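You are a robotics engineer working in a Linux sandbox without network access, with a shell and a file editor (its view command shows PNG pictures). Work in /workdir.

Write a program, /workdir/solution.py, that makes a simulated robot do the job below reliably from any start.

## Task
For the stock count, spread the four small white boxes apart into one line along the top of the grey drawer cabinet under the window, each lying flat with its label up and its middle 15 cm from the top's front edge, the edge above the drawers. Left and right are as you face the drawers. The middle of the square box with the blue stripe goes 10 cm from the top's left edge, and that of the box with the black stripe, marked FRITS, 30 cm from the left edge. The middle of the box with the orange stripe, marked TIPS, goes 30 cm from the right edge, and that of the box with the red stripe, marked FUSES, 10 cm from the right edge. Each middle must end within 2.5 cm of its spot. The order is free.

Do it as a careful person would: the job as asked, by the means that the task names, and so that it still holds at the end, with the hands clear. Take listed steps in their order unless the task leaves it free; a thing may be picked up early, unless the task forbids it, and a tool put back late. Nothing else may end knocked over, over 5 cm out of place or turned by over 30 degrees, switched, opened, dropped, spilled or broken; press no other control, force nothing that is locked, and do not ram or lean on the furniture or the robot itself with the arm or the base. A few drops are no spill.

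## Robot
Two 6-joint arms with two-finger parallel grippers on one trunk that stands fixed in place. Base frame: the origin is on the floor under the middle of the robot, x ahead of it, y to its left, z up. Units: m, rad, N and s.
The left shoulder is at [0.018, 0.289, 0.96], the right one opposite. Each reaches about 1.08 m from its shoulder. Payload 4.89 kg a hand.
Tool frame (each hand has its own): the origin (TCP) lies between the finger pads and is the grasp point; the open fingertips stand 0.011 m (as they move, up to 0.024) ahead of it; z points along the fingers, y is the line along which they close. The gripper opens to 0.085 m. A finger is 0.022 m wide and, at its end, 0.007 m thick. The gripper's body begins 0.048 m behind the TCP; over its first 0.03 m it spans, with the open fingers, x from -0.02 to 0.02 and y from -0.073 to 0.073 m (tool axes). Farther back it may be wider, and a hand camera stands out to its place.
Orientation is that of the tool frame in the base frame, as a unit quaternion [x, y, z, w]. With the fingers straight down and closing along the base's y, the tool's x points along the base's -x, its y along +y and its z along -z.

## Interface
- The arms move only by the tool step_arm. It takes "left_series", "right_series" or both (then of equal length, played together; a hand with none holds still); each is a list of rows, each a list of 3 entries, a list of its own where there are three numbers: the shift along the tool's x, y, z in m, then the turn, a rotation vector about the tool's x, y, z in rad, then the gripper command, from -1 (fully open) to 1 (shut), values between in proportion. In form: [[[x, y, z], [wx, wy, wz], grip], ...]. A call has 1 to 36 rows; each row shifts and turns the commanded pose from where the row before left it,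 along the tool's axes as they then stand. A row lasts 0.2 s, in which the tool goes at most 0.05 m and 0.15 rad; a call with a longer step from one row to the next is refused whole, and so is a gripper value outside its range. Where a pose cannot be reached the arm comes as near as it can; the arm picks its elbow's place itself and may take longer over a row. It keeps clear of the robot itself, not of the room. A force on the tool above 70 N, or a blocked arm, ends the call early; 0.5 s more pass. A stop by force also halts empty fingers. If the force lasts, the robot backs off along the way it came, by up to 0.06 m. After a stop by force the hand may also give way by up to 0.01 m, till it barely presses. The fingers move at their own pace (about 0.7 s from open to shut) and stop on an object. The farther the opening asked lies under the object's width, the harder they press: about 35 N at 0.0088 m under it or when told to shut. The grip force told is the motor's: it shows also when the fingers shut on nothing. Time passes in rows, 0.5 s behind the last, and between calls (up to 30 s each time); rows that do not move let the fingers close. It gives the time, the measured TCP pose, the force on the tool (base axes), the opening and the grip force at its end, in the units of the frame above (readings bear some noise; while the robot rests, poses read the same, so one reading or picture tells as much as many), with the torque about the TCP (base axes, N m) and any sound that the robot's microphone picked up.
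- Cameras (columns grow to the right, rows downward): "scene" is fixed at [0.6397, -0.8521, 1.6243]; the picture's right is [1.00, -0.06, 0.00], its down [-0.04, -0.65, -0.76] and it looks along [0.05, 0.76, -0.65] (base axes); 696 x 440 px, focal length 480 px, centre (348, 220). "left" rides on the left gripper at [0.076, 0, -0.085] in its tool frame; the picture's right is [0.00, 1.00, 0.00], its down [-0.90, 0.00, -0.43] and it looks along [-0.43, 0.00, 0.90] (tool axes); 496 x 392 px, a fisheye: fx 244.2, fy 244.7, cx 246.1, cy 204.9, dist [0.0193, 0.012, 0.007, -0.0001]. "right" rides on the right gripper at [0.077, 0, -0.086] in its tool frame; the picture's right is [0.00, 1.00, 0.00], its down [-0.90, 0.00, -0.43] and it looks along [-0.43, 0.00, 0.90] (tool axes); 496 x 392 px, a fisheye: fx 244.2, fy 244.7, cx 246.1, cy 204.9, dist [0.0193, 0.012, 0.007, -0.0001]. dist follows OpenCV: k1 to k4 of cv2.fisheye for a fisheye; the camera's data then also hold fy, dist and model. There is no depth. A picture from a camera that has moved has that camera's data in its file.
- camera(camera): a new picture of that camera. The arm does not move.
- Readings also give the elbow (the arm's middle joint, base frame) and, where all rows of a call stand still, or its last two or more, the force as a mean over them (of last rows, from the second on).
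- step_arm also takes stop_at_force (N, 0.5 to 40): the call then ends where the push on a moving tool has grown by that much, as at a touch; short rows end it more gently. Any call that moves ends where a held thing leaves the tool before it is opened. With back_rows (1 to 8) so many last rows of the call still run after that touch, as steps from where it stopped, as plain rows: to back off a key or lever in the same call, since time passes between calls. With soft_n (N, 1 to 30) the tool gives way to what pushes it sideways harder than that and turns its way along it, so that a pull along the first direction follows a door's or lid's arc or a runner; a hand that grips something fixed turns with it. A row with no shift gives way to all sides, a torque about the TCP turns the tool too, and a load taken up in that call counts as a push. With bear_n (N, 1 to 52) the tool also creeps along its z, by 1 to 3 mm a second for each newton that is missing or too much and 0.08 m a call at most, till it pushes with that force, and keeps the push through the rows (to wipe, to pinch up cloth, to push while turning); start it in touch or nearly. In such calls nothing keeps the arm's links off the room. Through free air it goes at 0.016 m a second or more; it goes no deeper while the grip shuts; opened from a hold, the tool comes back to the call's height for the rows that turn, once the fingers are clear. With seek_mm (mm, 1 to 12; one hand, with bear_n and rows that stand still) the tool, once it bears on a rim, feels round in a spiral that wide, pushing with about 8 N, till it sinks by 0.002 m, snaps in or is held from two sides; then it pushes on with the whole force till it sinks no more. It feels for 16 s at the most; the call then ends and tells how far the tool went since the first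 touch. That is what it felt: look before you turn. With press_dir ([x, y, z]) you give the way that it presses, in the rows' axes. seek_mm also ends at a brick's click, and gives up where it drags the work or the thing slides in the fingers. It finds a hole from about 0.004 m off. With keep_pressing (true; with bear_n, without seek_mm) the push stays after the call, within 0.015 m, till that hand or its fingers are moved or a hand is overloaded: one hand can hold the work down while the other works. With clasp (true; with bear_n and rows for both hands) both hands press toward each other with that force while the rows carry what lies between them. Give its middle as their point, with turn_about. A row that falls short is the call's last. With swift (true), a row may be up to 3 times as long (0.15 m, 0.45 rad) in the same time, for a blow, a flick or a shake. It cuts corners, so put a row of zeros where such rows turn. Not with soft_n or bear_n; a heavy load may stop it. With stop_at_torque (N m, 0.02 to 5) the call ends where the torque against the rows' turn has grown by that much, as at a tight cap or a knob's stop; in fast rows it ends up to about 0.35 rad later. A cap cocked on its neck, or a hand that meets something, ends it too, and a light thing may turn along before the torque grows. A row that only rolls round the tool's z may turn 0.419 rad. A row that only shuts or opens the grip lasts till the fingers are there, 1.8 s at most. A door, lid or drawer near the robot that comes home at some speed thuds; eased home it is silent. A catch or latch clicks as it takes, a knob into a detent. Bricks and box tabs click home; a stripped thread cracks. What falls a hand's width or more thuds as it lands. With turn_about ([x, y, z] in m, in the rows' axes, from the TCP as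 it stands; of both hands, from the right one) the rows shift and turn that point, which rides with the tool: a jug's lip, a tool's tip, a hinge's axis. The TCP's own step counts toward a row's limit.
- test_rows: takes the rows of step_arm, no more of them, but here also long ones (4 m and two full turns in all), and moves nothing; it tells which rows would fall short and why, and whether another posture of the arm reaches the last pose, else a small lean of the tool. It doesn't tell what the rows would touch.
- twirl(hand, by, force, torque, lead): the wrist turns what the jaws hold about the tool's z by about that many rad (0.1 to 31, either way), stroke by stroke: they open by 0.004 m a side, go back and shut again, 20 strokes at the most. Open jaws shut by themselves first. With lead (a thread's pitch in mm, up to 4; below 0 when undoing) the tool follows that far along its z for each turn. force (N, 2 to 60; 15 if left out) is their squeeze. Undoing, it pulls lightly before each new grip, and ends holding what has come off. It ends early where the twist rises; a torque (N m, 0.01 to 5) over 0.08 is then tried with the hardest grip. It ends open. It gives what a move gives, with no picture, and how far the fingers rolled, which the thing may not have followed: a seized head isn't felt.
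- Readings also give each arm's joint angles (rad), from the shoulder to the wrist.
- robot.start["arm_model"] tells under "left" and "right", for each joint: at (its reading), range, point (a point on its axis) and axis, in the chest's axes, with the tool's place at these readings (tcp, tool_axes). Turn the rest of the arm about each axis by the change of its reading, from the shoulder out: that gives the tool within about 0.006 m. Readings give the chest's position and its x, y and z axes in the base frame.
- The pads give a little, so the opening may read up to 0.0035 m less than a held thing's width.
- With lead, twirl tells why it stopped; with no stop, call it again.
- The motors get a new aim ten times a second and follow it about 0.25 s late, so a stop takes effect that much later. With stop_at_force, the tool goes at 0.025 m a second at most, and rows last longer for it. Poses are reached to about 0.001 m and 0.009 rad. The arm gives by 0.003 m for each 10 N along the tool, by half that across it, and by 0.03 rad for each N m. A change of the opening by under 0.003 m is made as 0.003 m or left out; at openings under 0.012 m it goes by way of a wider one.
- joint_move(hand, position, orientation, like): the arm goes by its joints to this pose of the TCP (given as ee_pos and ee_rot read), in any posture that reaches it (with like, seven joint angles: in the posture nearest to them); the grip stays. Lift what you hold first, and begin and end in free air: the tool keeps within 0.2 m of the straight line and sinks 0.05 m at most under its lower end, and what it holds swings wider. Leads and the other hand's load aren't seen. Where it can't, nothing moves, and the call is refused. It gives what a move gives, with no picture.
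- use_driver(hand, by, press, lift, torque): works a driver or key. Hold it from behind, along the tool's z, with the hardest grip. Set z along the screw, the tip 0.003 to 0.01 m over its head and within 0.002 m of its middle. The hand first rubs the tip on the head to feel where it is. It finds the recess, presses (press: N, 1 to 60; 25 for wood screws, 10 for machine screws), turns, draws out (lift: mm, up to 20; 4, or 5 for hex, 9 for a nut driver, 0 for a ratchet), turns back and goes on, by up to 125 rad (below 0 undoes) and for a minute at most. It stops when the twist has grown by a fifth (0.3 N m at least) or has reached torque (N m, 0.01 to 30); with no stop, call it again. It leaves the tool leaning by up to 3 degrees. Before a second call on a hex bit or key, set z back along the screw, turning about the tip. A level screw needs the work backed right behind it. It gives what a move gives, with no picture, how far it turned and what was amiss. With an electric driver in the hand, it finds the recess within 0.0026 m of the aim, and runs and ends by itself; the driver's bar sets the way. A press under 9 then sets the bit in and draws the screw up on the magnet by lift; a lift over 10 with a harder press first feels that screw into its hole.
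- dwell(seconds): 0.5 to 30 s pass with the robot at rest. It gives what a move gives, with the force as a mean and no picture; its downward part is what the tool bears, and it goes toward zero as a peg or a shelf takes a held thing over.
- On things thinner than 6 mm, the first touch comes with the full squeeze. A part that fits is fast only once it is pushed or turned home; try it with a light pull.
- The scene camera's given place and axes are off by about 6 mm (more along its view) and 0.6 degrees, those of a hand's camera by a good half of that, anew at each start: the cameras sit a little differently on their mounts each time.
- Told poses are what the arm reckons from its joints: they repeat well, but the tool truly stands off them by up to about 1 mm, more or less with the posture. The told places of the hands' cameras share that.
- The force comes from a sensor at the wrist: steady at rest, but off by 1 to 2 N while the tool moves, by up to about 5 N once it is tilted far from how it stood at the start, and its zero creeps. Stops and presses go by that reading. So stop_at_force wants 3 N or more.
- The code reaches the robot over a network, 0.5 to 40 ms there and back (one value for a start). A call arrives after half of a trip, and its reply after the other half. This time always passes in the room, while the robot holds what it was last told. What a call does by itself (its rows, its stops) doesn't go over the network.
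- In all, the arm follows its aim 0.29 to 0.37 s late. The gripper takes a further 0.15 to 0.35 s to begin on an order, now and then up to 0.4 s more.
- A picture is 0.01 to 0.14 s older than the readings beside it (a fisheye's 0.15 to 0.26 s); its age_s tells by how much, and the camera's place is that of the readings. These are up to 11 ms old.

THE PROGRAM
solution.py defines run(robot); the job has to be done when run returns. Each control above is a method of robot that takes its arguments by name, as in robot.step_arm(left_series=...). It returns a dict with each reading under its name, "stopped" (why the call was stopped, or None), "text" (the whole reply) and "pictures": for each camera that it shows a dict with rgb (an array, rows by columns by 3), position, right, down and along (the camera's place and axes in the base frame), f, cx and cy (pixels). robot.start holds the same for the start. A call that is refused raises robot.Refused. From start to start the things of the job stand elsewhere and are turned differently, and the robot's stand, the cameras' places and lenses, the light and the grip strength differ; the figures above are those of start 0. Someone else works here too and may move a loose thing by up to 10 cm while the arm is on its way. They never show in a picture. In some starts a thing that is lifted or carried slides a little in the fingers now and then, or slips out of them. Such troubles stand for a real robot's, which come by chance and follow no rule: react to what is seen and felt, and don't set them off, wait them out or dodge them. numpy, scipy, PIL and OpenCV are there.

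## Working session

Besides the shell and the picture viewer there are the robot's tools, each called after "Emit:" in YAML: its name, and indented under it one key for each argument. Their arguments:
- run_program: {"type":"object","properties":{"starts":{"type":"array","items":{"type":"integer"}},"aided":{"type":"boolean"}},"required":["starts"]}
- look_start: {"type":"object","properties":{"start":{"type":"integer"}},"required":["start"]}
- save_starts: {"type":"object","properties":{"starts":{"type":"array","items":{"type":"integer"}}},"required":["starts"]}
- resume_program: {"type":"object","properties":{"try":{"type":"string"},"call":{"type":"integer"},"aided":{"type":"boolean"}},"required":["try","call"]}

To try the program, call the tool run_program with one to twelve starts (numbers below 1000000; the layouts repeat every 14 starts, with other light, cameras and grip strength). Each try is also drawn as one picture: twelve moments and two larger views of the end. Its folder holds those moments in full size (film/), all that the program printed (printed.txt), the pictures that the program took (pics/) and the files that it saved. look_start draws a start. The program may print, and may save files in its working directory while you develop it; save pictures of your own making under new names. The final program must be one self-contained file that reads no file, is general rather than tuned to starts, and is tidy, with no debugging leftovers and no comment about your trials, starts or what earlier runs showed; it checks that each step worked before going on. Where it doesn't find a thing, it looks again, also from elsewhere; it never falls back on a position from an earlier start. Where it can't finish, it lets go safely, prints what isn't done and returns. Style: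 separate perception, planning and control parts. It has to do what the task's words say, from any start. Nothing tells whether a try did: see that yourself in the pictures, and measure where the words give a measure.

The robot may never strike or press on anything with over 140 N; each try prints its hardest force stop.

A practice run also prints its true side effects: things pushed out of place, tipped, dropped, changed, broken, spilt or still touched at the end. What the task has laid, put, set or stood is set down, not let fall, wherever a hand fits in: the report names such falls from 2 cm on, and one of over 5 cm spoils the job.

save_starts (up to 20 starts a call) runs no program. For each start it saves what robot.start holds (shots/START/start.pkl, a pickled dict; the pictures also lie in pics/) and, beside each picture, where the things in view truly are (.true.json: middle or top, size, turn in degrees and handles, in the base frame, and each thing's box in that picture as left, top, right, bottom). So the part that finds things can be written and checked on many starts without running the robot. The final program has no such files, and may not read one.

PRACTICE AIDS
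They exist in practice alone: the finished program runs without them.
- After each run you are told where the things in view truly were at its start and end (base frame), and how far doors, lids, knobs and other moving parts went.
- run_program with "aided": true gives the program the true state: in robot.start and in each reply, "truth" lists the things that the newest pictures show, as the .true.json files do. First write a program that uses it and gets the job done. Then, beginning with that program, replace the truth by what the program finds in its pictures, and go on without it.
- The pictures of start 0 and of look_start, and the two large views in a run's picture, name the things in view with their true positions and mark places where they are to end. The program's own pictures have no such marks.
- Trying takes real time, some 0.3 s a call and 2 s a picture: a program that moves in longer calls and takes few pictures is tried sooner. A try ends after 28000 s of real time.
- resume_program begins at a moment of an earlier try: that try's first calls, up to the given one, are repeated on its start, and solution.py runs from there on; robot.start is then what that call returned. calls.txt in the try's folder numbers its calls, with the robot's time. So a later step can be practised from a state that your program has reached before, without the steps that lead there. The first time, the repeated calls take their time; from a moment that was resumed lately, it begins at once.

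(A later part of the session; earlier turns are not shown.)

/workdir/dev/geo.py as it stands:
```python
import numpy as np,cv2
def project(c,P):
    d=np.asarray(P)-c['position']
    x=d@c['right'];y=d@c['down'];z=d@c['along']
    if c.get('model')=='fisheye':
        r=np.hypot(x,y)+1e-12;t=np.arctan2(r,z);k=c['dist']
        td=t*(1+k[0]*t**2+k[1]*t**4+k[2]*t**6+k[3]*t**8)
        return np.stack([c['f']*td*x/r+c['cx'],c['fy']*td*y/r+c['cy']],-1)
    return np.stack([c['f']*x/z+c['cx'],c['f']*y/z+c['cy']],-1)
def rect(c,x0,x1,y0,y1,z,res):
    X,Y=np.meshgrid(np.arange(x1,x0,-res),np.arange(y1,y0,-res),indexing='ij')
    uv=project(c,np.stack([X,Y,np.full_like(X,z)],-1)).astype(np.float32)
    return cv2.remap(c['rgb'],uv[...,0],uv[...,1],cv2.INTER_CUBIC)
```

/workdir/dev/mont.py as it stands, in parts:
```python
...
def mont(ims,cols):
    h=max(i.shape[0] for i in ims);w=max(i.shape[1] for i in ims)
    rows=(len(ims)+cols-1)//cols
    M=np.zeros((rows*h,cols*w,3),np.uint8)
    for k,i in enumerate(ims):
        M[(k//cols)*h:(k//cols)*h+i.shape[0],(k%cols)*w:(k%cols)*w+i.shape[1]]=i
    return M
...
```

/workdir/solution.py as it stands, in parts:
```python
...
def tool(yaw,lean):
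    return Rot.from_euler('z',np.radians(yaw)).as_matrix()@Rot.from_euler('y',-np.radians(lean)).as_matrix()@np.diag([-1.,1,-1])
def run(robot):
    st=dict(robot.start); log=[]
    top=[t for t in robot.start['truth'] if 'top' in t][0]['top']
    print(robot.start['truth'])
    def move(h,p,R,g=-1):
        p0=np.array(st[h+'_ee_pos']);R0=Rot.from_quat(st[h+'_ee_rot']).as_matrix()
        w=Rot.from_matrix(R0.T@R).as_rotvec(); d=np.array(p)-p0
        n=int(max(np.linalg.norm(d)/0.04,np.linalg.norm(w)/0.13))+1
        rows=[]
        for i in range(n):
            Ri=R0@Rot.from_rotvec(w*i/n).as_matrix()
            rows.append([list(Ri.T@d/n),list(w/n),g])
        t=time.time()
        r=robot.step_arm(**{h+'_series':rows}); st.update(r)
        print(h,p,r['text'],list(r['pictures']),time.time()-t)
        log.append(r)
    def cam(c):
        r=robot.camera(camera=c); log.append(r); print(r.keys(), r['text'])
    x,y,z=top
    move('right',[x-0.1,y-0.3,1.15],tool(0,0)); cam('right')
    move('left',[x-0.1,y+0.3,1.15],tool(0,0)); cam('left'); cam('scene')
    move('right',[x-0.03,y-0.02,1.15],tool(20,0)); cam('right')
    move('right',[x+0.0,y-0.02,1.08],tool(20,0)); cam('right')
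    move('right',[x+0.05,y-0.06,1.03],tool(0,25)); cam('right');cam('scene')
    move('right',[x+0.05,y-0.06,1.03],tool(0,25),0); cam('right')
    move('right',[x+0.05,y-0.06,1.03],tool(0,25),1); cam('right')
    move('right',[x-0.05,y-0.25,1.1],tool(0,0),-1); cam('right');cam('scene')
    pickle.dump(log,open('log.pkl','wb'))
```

View /workdir/dev/a.png

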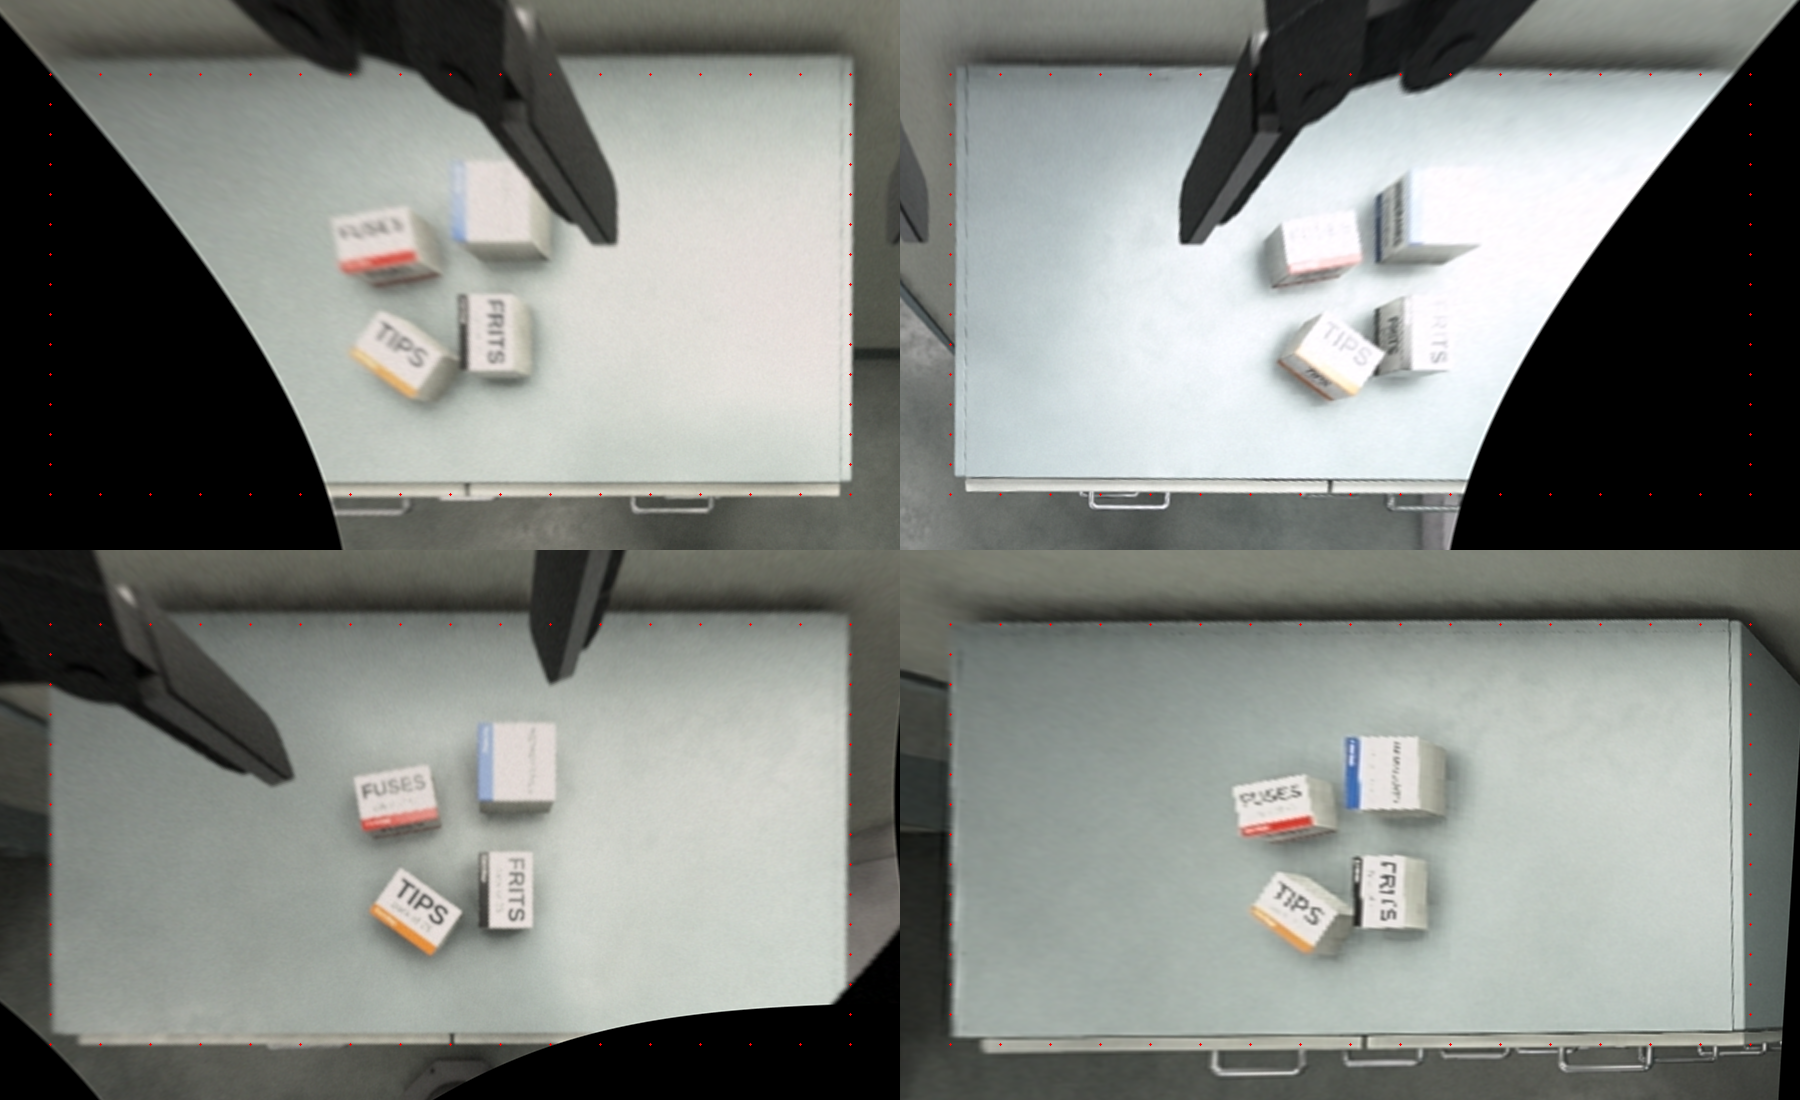

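```bash
cd /workdir; grep -E "^(left|right) \[|right_ee_pos" runs/002_start0/printed.txt | cut -c1-90; python3 -c "
import pickle,numpy as np,cv2
from dev.mont import mont
from dev.geo import *
def ray(s,u,v):
    c=pickle.load(open(f'shots/{s}/start.pkl','rb'))['pictures']['scene']
    d=c['along']+c['right']*(u-c['cx'])/c['f']+c['down']*(v-c['cy'])/c['f']
    off={13:[0,-.1,0],14:[0,-.1,0],10:[0,-.05,0],6:[0,-.1,0],0:[0,-.1,0],16:[.05,-.05,0],17:[.05,-.05,0],5:[.05,-.05,0]}.get(s,[0,0,0])
    return c['position']-off,d/np.linalg.norm(d)
def tri(L):
    A=0;b=0
    for s,u,v in L:
        p,d=ray(s,u,v);M=np.eye(3)-np.outer(d,d);A=A+M;b=b+M@p
    return np.linalg.solve(A,b).round(3)
print('cupboard corner',tri([(10,182,230),(13,178,238),(14,165,240),(15,186,165),(12,165,238)]))
print('knob',tri([(10,130,125),(14,112,165),(12,145,50),(17,112,100)]))
print('handle',tri([(0,532,25),(6,635,118),(16,585,110),(5,578,32)]))
log=pickle.load(open('runs/002_start0/log.pkl','rb'))
P=[p for r in log for k,p in r['pictures'].items() if k!='scene']
ims=[]
for i,(x,y,z) in [(3,(0.756,-0.155,.955)),(3,(0.736,-0.072,.955)),(4,(0.841,-0.054,.955)),(4,(0.871,-0.165,.96))]:
    ims.append(rect(P[i],x-.05,x+.05,y-.05,y+.05,z,0.00025)[:,:,::-1])
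for i in (0,1):
  for u0 in (105,305):
    ims.append(cv2.resize((255*(P[i]['rgb'][235:335,u0:u0+100,::-1]/255.)**0.6).astype(np.uint8),(400,400),interpolation=cv2.INTER_CUBIC))
cv2.imwrite('dev/a.png',mont(ims,4))
"
```

```text
right [0.716, -0.4, 1.15] time: 2.1
right_ee_pos: [0.7158, -0.3999, 1.1502]
left [0.716, 0.19999999999999998, 1.15] time: 4.4
right_ee_pos: [0.7156, -0.4002, 1.1497]
right [0.7859999999999999, -0.12000000000000001, 1.15] time: 6.8
right_ee_pos: [0.7862, -0.1191, 1.15]
right [0.816, -0.12000000000000001, 1.08] time: 7.9
right_ee_pos: [0.8164, -0.1207, 1.0798]
right [0.866, -0.16, 1.03] time: 9.6
right_ee_pos: [0.8652, -0.1605, 1.0295]
right [0.866, -0.16, 1.03] time: 11.2
right_ee_pos: [0.8668, -0.1594, 1.0298]
right [0.866, -0.16, 1.03] time: 12.7
right_ee_pos: [0.8655, -0.1601, 1.0297]
right [0.7659999999999999, -0.35, 1.1] time: 14.6
right_ee_pos: [0.7676, -0.3501, 1.1009]
cupboard corner [0.948 0.268 1.256]
knob [0.876 0.357 1.529]
handle [1.074 0.217 1.294]
```

View /workdir/dev/a.png

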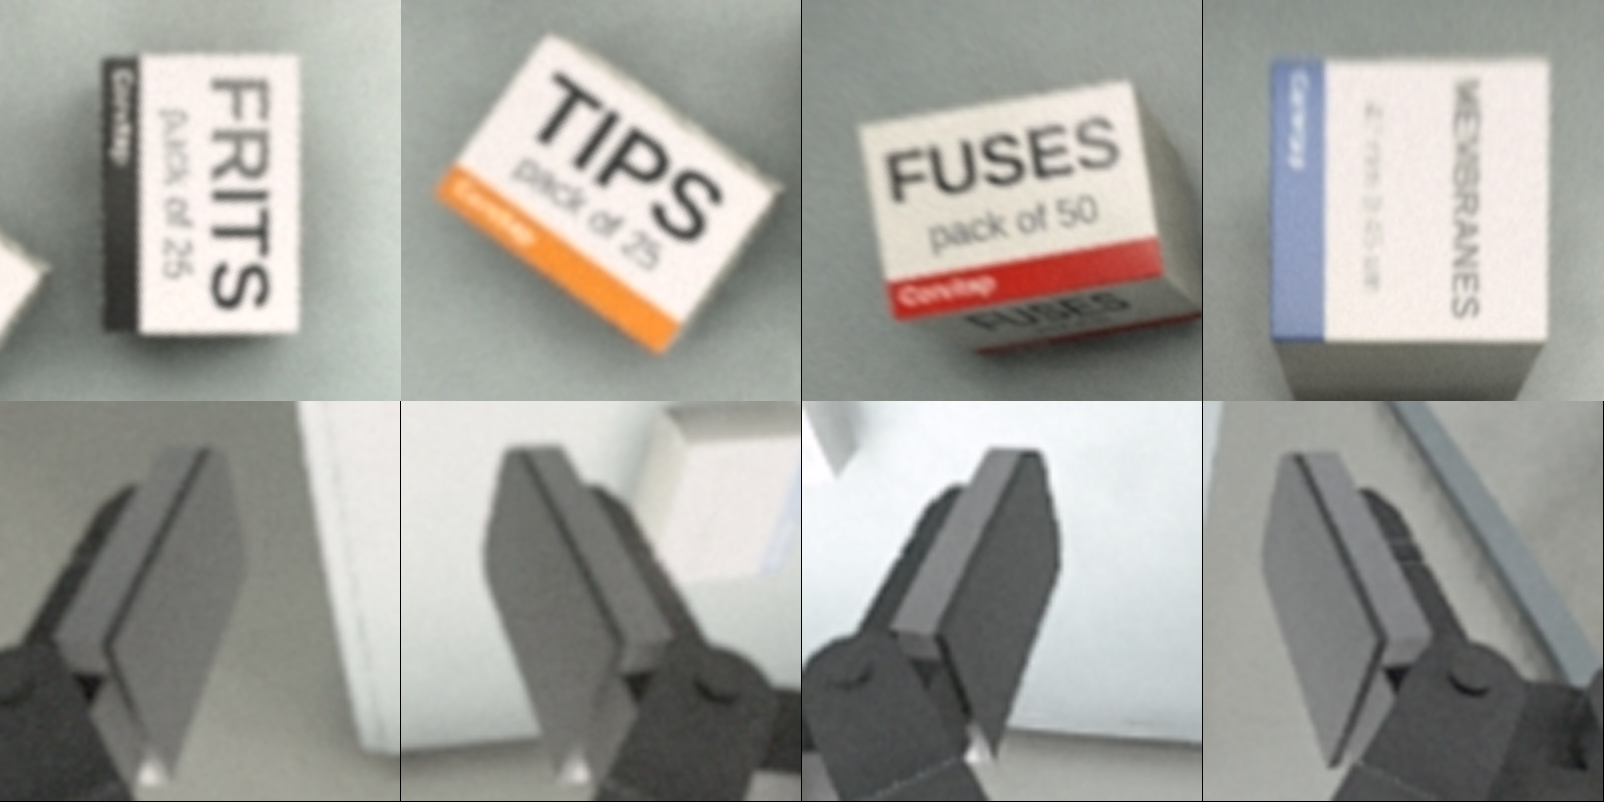

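```bash
cd /workdir; python3 - <<'E'
import re
s=open('solution.py').read()
i=s.index("    x,y,z=top")
s=s[:i]+'''    x,y,z=top
    move('right',[0.45,-0.45,1.2],tool(0,0))
    move('left',[x-0.22,y+0.35,1.25],tool(0,60)); cam('left')
    move('left',[x-0.2,y+0.0,1.25],tool(20,60)); cam('left')
    move('left',[x-0.1,y-0.1,1.15],tool(40,50)); cam('left'); cam('scene')
    pickle.dump(log,open('log.pkl','wb'))
'''
s=s.replace("r=robot.step_arm(**{h+'_series':rows})","rows+=[[[0,0,0],[0,0,0],g]]*3\n        r=robot.step_arm(**{h+'_series':rows})").replace("r['text']","r['stopped']")
open('solution.py','w').write(s)
E
python3 -c "
import pickle,numpy as np,cv2
from dev.mont import mont
from scipy.spatial.transform import Rotation as Rot
ims=[]
for s in range(8):
    d=pickle.load(open(f'shots/{s}/start.pkl','rb'))
    for h in ('left','right'):
        c=d['pictures'][h];R=Rot.from_quat(d[h+'_ee_rot']).as_matrix()
        print(s,h,(R.T@(c['position']-d[h+'_ee_pos'])).round(4),(R.T@c['along']).round(4),c['f'],c['cx'],c['cy'],c['dist'],c['rgb'].shape)
        im=c['rgb'][220:,70:430,::-1].copy()
        cv2.line(im,(0,28),(360,28),(0,0,255));cv2.line(im,(176,0),(176,200),(0,0,255))
        ims.append(im)
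cv2.imwrite('dev/a.png',mont(ims,4))
"
```

```text
0 left [ 0.0769  0.0003 -0.0856] [-4.297e-01 -7.000e-04  9.030e-01] 244.2 246.1 204.9 [ 0.0193  0.012   0.007  -0.0001] (392, 496, 3)
0 right [ 0.0778 -0.0002 -0.0856] [-4.301e-01 -9.000e-04  9.028e-01] 244.2 246.1 204.9 [ 0.0193  0.012   0.007  -0.0001] (392, 496, 3)
1 left [ 0.0781  0.0005 -0.0872] [-4.302e-01  3.000e-04  9.027e-01] 244.2 246.1 204.9 [ 0.0193  0.012   0.007  -0.0001] (392, 496, 3)
1 right [ 0.0782 -0.0006 -0.0856] [-0.4299  0.0012  0.9029] 244.2 246.1 204.9 [ 0.0193  0.012   0.007  -0.0001] (392, 496, 3)
2 left [ 0.0773 -0.0009 -0.0874] [-0.4317 -0.0019  0.902 ] 244.2 246.1 204.9 [ 0.0193  0.012   0.007  -0.0001] (392, 496, 3)
2 right [ 0.0773 -0.0015 -0.0855] [-0.4319 -0.      0.9019] 244.2 246.1 204.9 [ 0.0193  0.012   0.007  -0.0001] (392, 496, 3)
3 left [ 0.0769 -0.0009 -0.0867] [-0.4311 -0.0016  0.9024] 244.2 246.1 204.9 [ 0.0193  0.012   0.007  -0.0001] (392, 496, 3)
3 right [ 0.0766 -0.0006 -0.0853] [-4.315e-01 -5.000e-04  9.020e-01] 244.2 246.1 204.9 [ 0.0193  0.012   0.007  -0.0001] (392, 496, 3)
4 left [ 0.0757  0.0002 -0.0873] [-0.43    0.0021  0.9029] 244.2 246.1 204.9 [ 0.0193  0.012   0.007  -0.0001] (392, 496, 3)
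4 right [ 0.0759  0.0009 -0.0857] [-0.4297  0.0016  0.9029] 244.2 246.1 204.9 [ 0.0193  0.012   0.007  -0.0001] (392, 496, 3)
5 left [ 0.077  -0.0013 -0.0869] [-4.306e-01  1.000e-04  9.025e-01] 244.2 246.1 204.9 [ 0.0193  0.012   0.007  -0.0001] (392, 496, 3)
5 right [ 0.0765 -0.0012 -0.0858] [-4.308e-01 -1.000e-04  9.025e-01] 244.2 246.1 204.9 [ 0.0193  0.012   0.007  -0.0001] (392, 496, 3)
6 left [ 0.0772 -0.0006 -0.0871] [-0.4301 -0.0016  0.9028] 244.2 246.1 204.9 [ 0.0193  0.012   0.007  -0.0001] (392, 496, 3)
6 right [ 0.0768 -0.0012 -0.0859] [-4.312e-01 -3.000e-04  9.023e-01] 244.2 246.1 204.9 [ 0.0193  0.012   0.007  -0.0001] (392, 496, 3)
7 left [ 0.0775  0.     -0.0873] [-4.305e-01 -4.000e-04  9.026e-01] 244.2 246.1 204.9 [ 0.0193  0.012   0.007  -0.0001] (392, 496, 3)
7 right [ 0.0775 -0.0005 -0.0857] [-4.298e-01 -3.000e-04  9.029e-01] 244.2 246.1 204.9 [ 0.0193  0.012   0.007  -0.0001] (392, 496, 3)
```

Emit:
run_program:
  starts: [1]
  aided: true

```text
start 1: the program ran to its end; ended at 11 s after 8 calls; force stops 0; side effects: none; picture: runs/003_start1/film.png
truly, at the start (base frame, m): membrane box middle [0.843, -0.062, 0.945], turned 152.0 degrees; archive cabinet top top [0.816, 0.0, 0.93], turned -90.0 degrees; fuses box middle [0.87, 0.051, 0.942], turned 120.0 degrees; frits box middle [0.738, -0.04, 0.942], turned 180.0 degrees; tips box middle [0.738, 0.04, 0.942], turned 180.0 degrees; archive jul drawer middle [0.722, -0.197, 0.829], slid to 0.0 (shut 0.0, open 0.3); archive jan drawer middle [0.723, 0.197, 0.829], slid to 0.0 (shut 0.0, open 0.3)
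truly, at the end (base frame, m): membrane box middle [0.843, -0.062, 0.945], turned 152.0 degrees; archive cabinet top top [0.816, 0.0, 0.93], turned -90.0 degrees; fuses box middle [0.87, 0.051, 0.942], turned 120.0 degrees; frits box middle [0.738, -0.04, 0.942], turned 180.0 degrees; tips box middle [0.738, 0.04, 0.942], turned 180.0 degrees; archive jul drawer middle [0.722, -0.197, 0.829], slid to 0.0 (shut 0.0, open 0.3); archive jan drawer middle [0.723, 0.197, 0.829], slid to 0.0 (shut 0.0, open 0.3)
truly, parts that move: archive jul drawer slides from 0 (shut) to 300 (open) mm: 0 at the start, 0 to 0 on the way, 0 at the end; archive jan drawer slides from 0 (shut) to 300 (open) mm: 0 at the start, 0 to 0 on the way, 0 at the end
[{'name': 'membrane box', 'centre': [0.843, -0.062, 0.945], 'size': [0.07, 0.07, 0.03], 'yaw': 152.0, 'tilt': 0, 'foot_top_z': [0.93, 0.96]}, {'name': 'archive cabinet top', 'top': [0.816, 0.0, 0.93], 'size': [0.74, 0.34], 'yaw': -90.0}, {'name': 'fuses box', 'centre': [0.87, 0.051, 0.942], 'size': [0.07, 0.05, 0.025], 'yaw': 120.0, 'tilt': 0, 'foot_top_z': [0.93, 0.955]}, {'name': 'frits box', 'centre': [0.738, -0.04, 0.942], 'size': [0.07, 0.05, 0.025], 'yaw': 180.0, 'tilt': 0, 'foot_top_z': [0.93, 0.955]}, {'name': 'tips box', 'centre': [0.738, 0.04, 0.942], 'size': [0.07, 0.05, 0.025], 'yaw': 180.0, 'tilt': 0, 'foot_top_z': [0.93, 0.955]}, {'name': 'archive jul drawer', 'centre': [0.722, -0.197, 0.829], 'handles': [[0.572, -0.197, 0.841]], 'moves': 'slides', 'axis': [-1.0, 0.0, 0.0], 'now': 0.0, 'shut_open': [0.0, 0.3]}, {'name': 'archive jan drawer', 'centre': [0.723, 0.197, 0.829], 'handles': [[0.572, 0.197, 0.841]], 'moves': 'slides', 'axis': [-1.0, 0.0, 0.0], 'now': 0.0, 'shut_open': [0.0, 0.3]}]
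right [0.45, -0.45, 1.2] None [] 3.404292583465576
left [0.596, 0.35, 1.25] None [] 3.988250732421875
dict_keys(['stopped', 'text', 'taken', 'truth', 'pictures']) None
left [0.6159999999999999, 0.0, 1.25] None [] 3.8167107105255127
dict_keys(['stopped', 'text', 'taken', 'truth', 'pictures']) None
left [0.716, -0.1, 1.15] None [] 2.5180296897888184
dict_keys(['stopped', 'text', 'taken', 'truth', 'pictures']) None
dict_keys(['stopped', 'text', 'taken', 'truth', 'pictures']) None
```

View /workdir/dev/a.png

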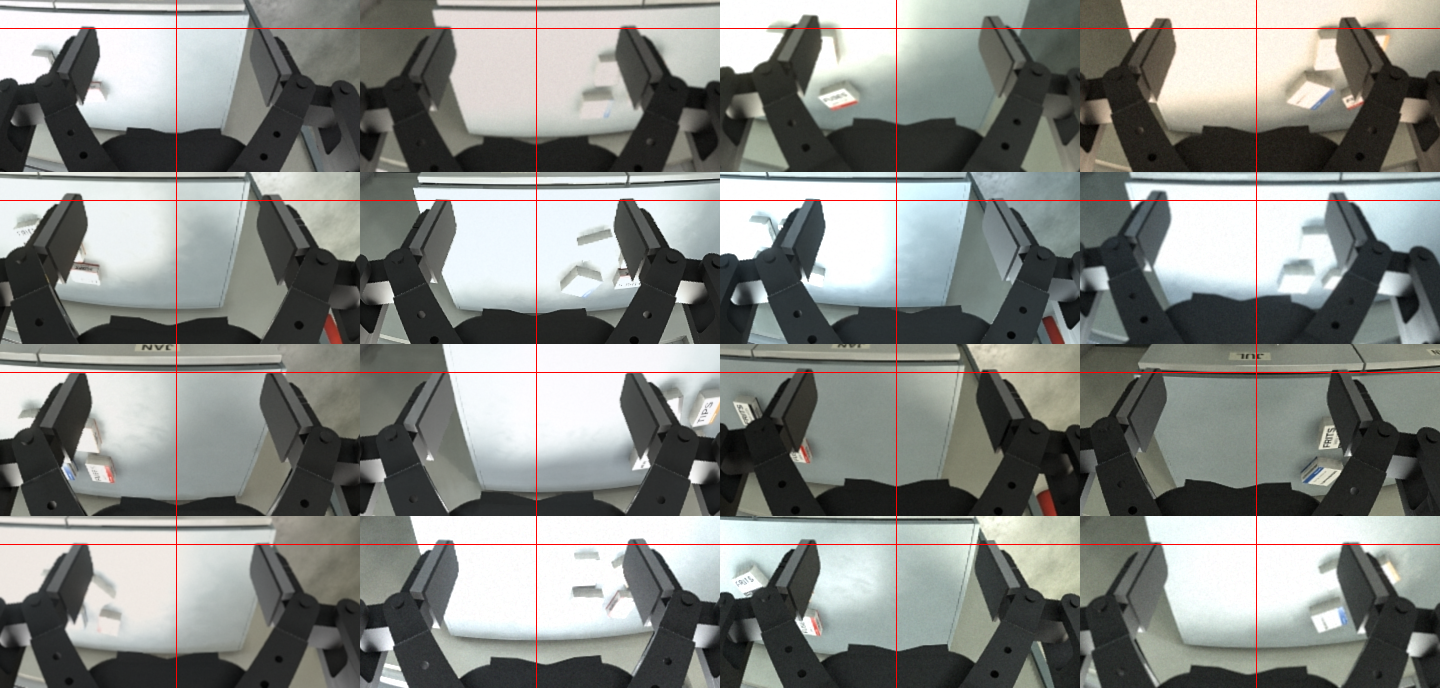

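```bash
cd /workdir; python3 -c "
import pickle,numpy as np,cv2
from dev.mont import mont
log=pickle.load(open('runs/003_start1/log.pkl','rb'))
ims=[cv2.rotate(p['rgb'][:,:,::-1],cv2.ROTATE_180) for r in log for k,p in r['pictures'].items() if k!='scene']
cv2.imwrite('dev/a.png',mont(ims,3))
"
```

```text
(no output)
```

View /workdir/dev/a.png

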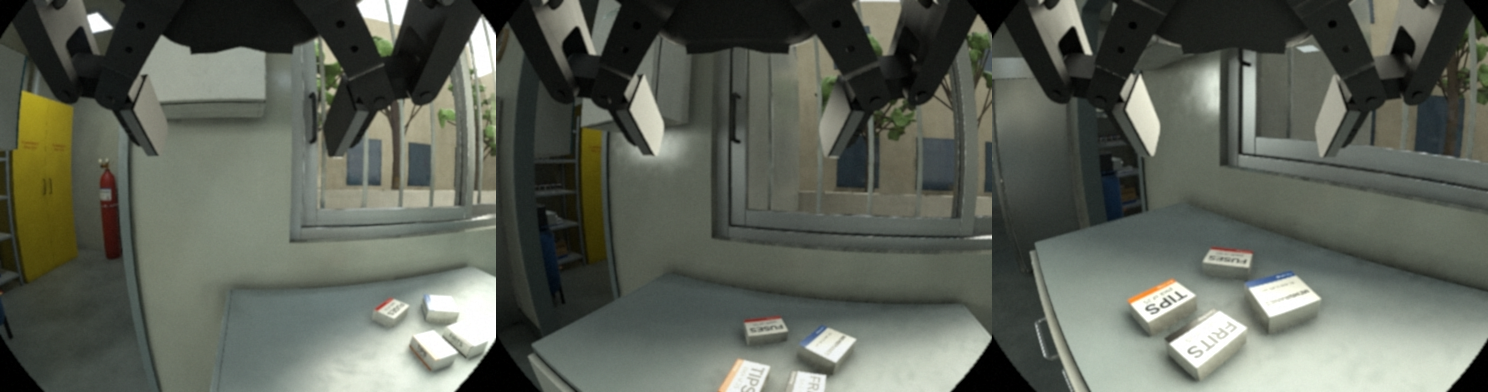

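```bash
cd /workdir; cat >> dev/geo.py <<'E'
def ray(c,u,v):
    if c.get('model')=='fisheye':
        x=(u-c['cx'])/c['f'];y=(v-c['cy'])/c['fy'];td=np.hypot(x,y);t=td;k=c['dist']
        for i in range(20): t=td/(1+k[0]*t**2+k[1]*t**4+k[2]*t**6+k[3]*t**8)
        return c['along']*np.cos(t)+(c['right']*x+c['down']*y)/td*np.sin(t)
    d=c['along']+c['right']*(u-c['cx'])/c['f']+c['down']*(v-c['cy'])/c['f']
    return d/np.linalg.norm(d)
def tri(L):
    A=0;b=0
    for c,u,v in L:
        d=ray(c,u,v);M=np.eye(3)-np.outer(d,d);A=A+M;b=b+M@c['position']
    return np.linalg.solve(A,b).round(3)
E
python3 -c "
import pickle,numpy as np,cv2
from dev.geo import *
log=pickle.load(open('runs/003_start1/log.pkl','rb'))
P=[p for r in log for k,p in r['pictures'].items() if k!='scene']
f=lambda i,u,v:(P[i],495-(u-496*i),391-v)
print('cup back corner',tri([f(0,265,117),f(1,688,125),f(2,1205,50)]))
print('cup front corner',tri([f(0,265,100),f(1,664,121),f(2,1156,38)]))
print('sill',tri([f(0,290,241),f(1,712,237),f(2,1220,165)]))
print('handle',tri([f(0,313,142),f(1,736,141)]))
print('top corner',tri([f(0,230,289),f(1,670,272),f(2,1187,204)]))
"
```

```text
cup back corner [1.055 0.313 1.345]
cup front corner [0.923 0.314 1.345]
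sill [1.051 0.249 1.048]
handle [1.074 0.191 1.291]
top corner [1.054 0.399 0.916]
```

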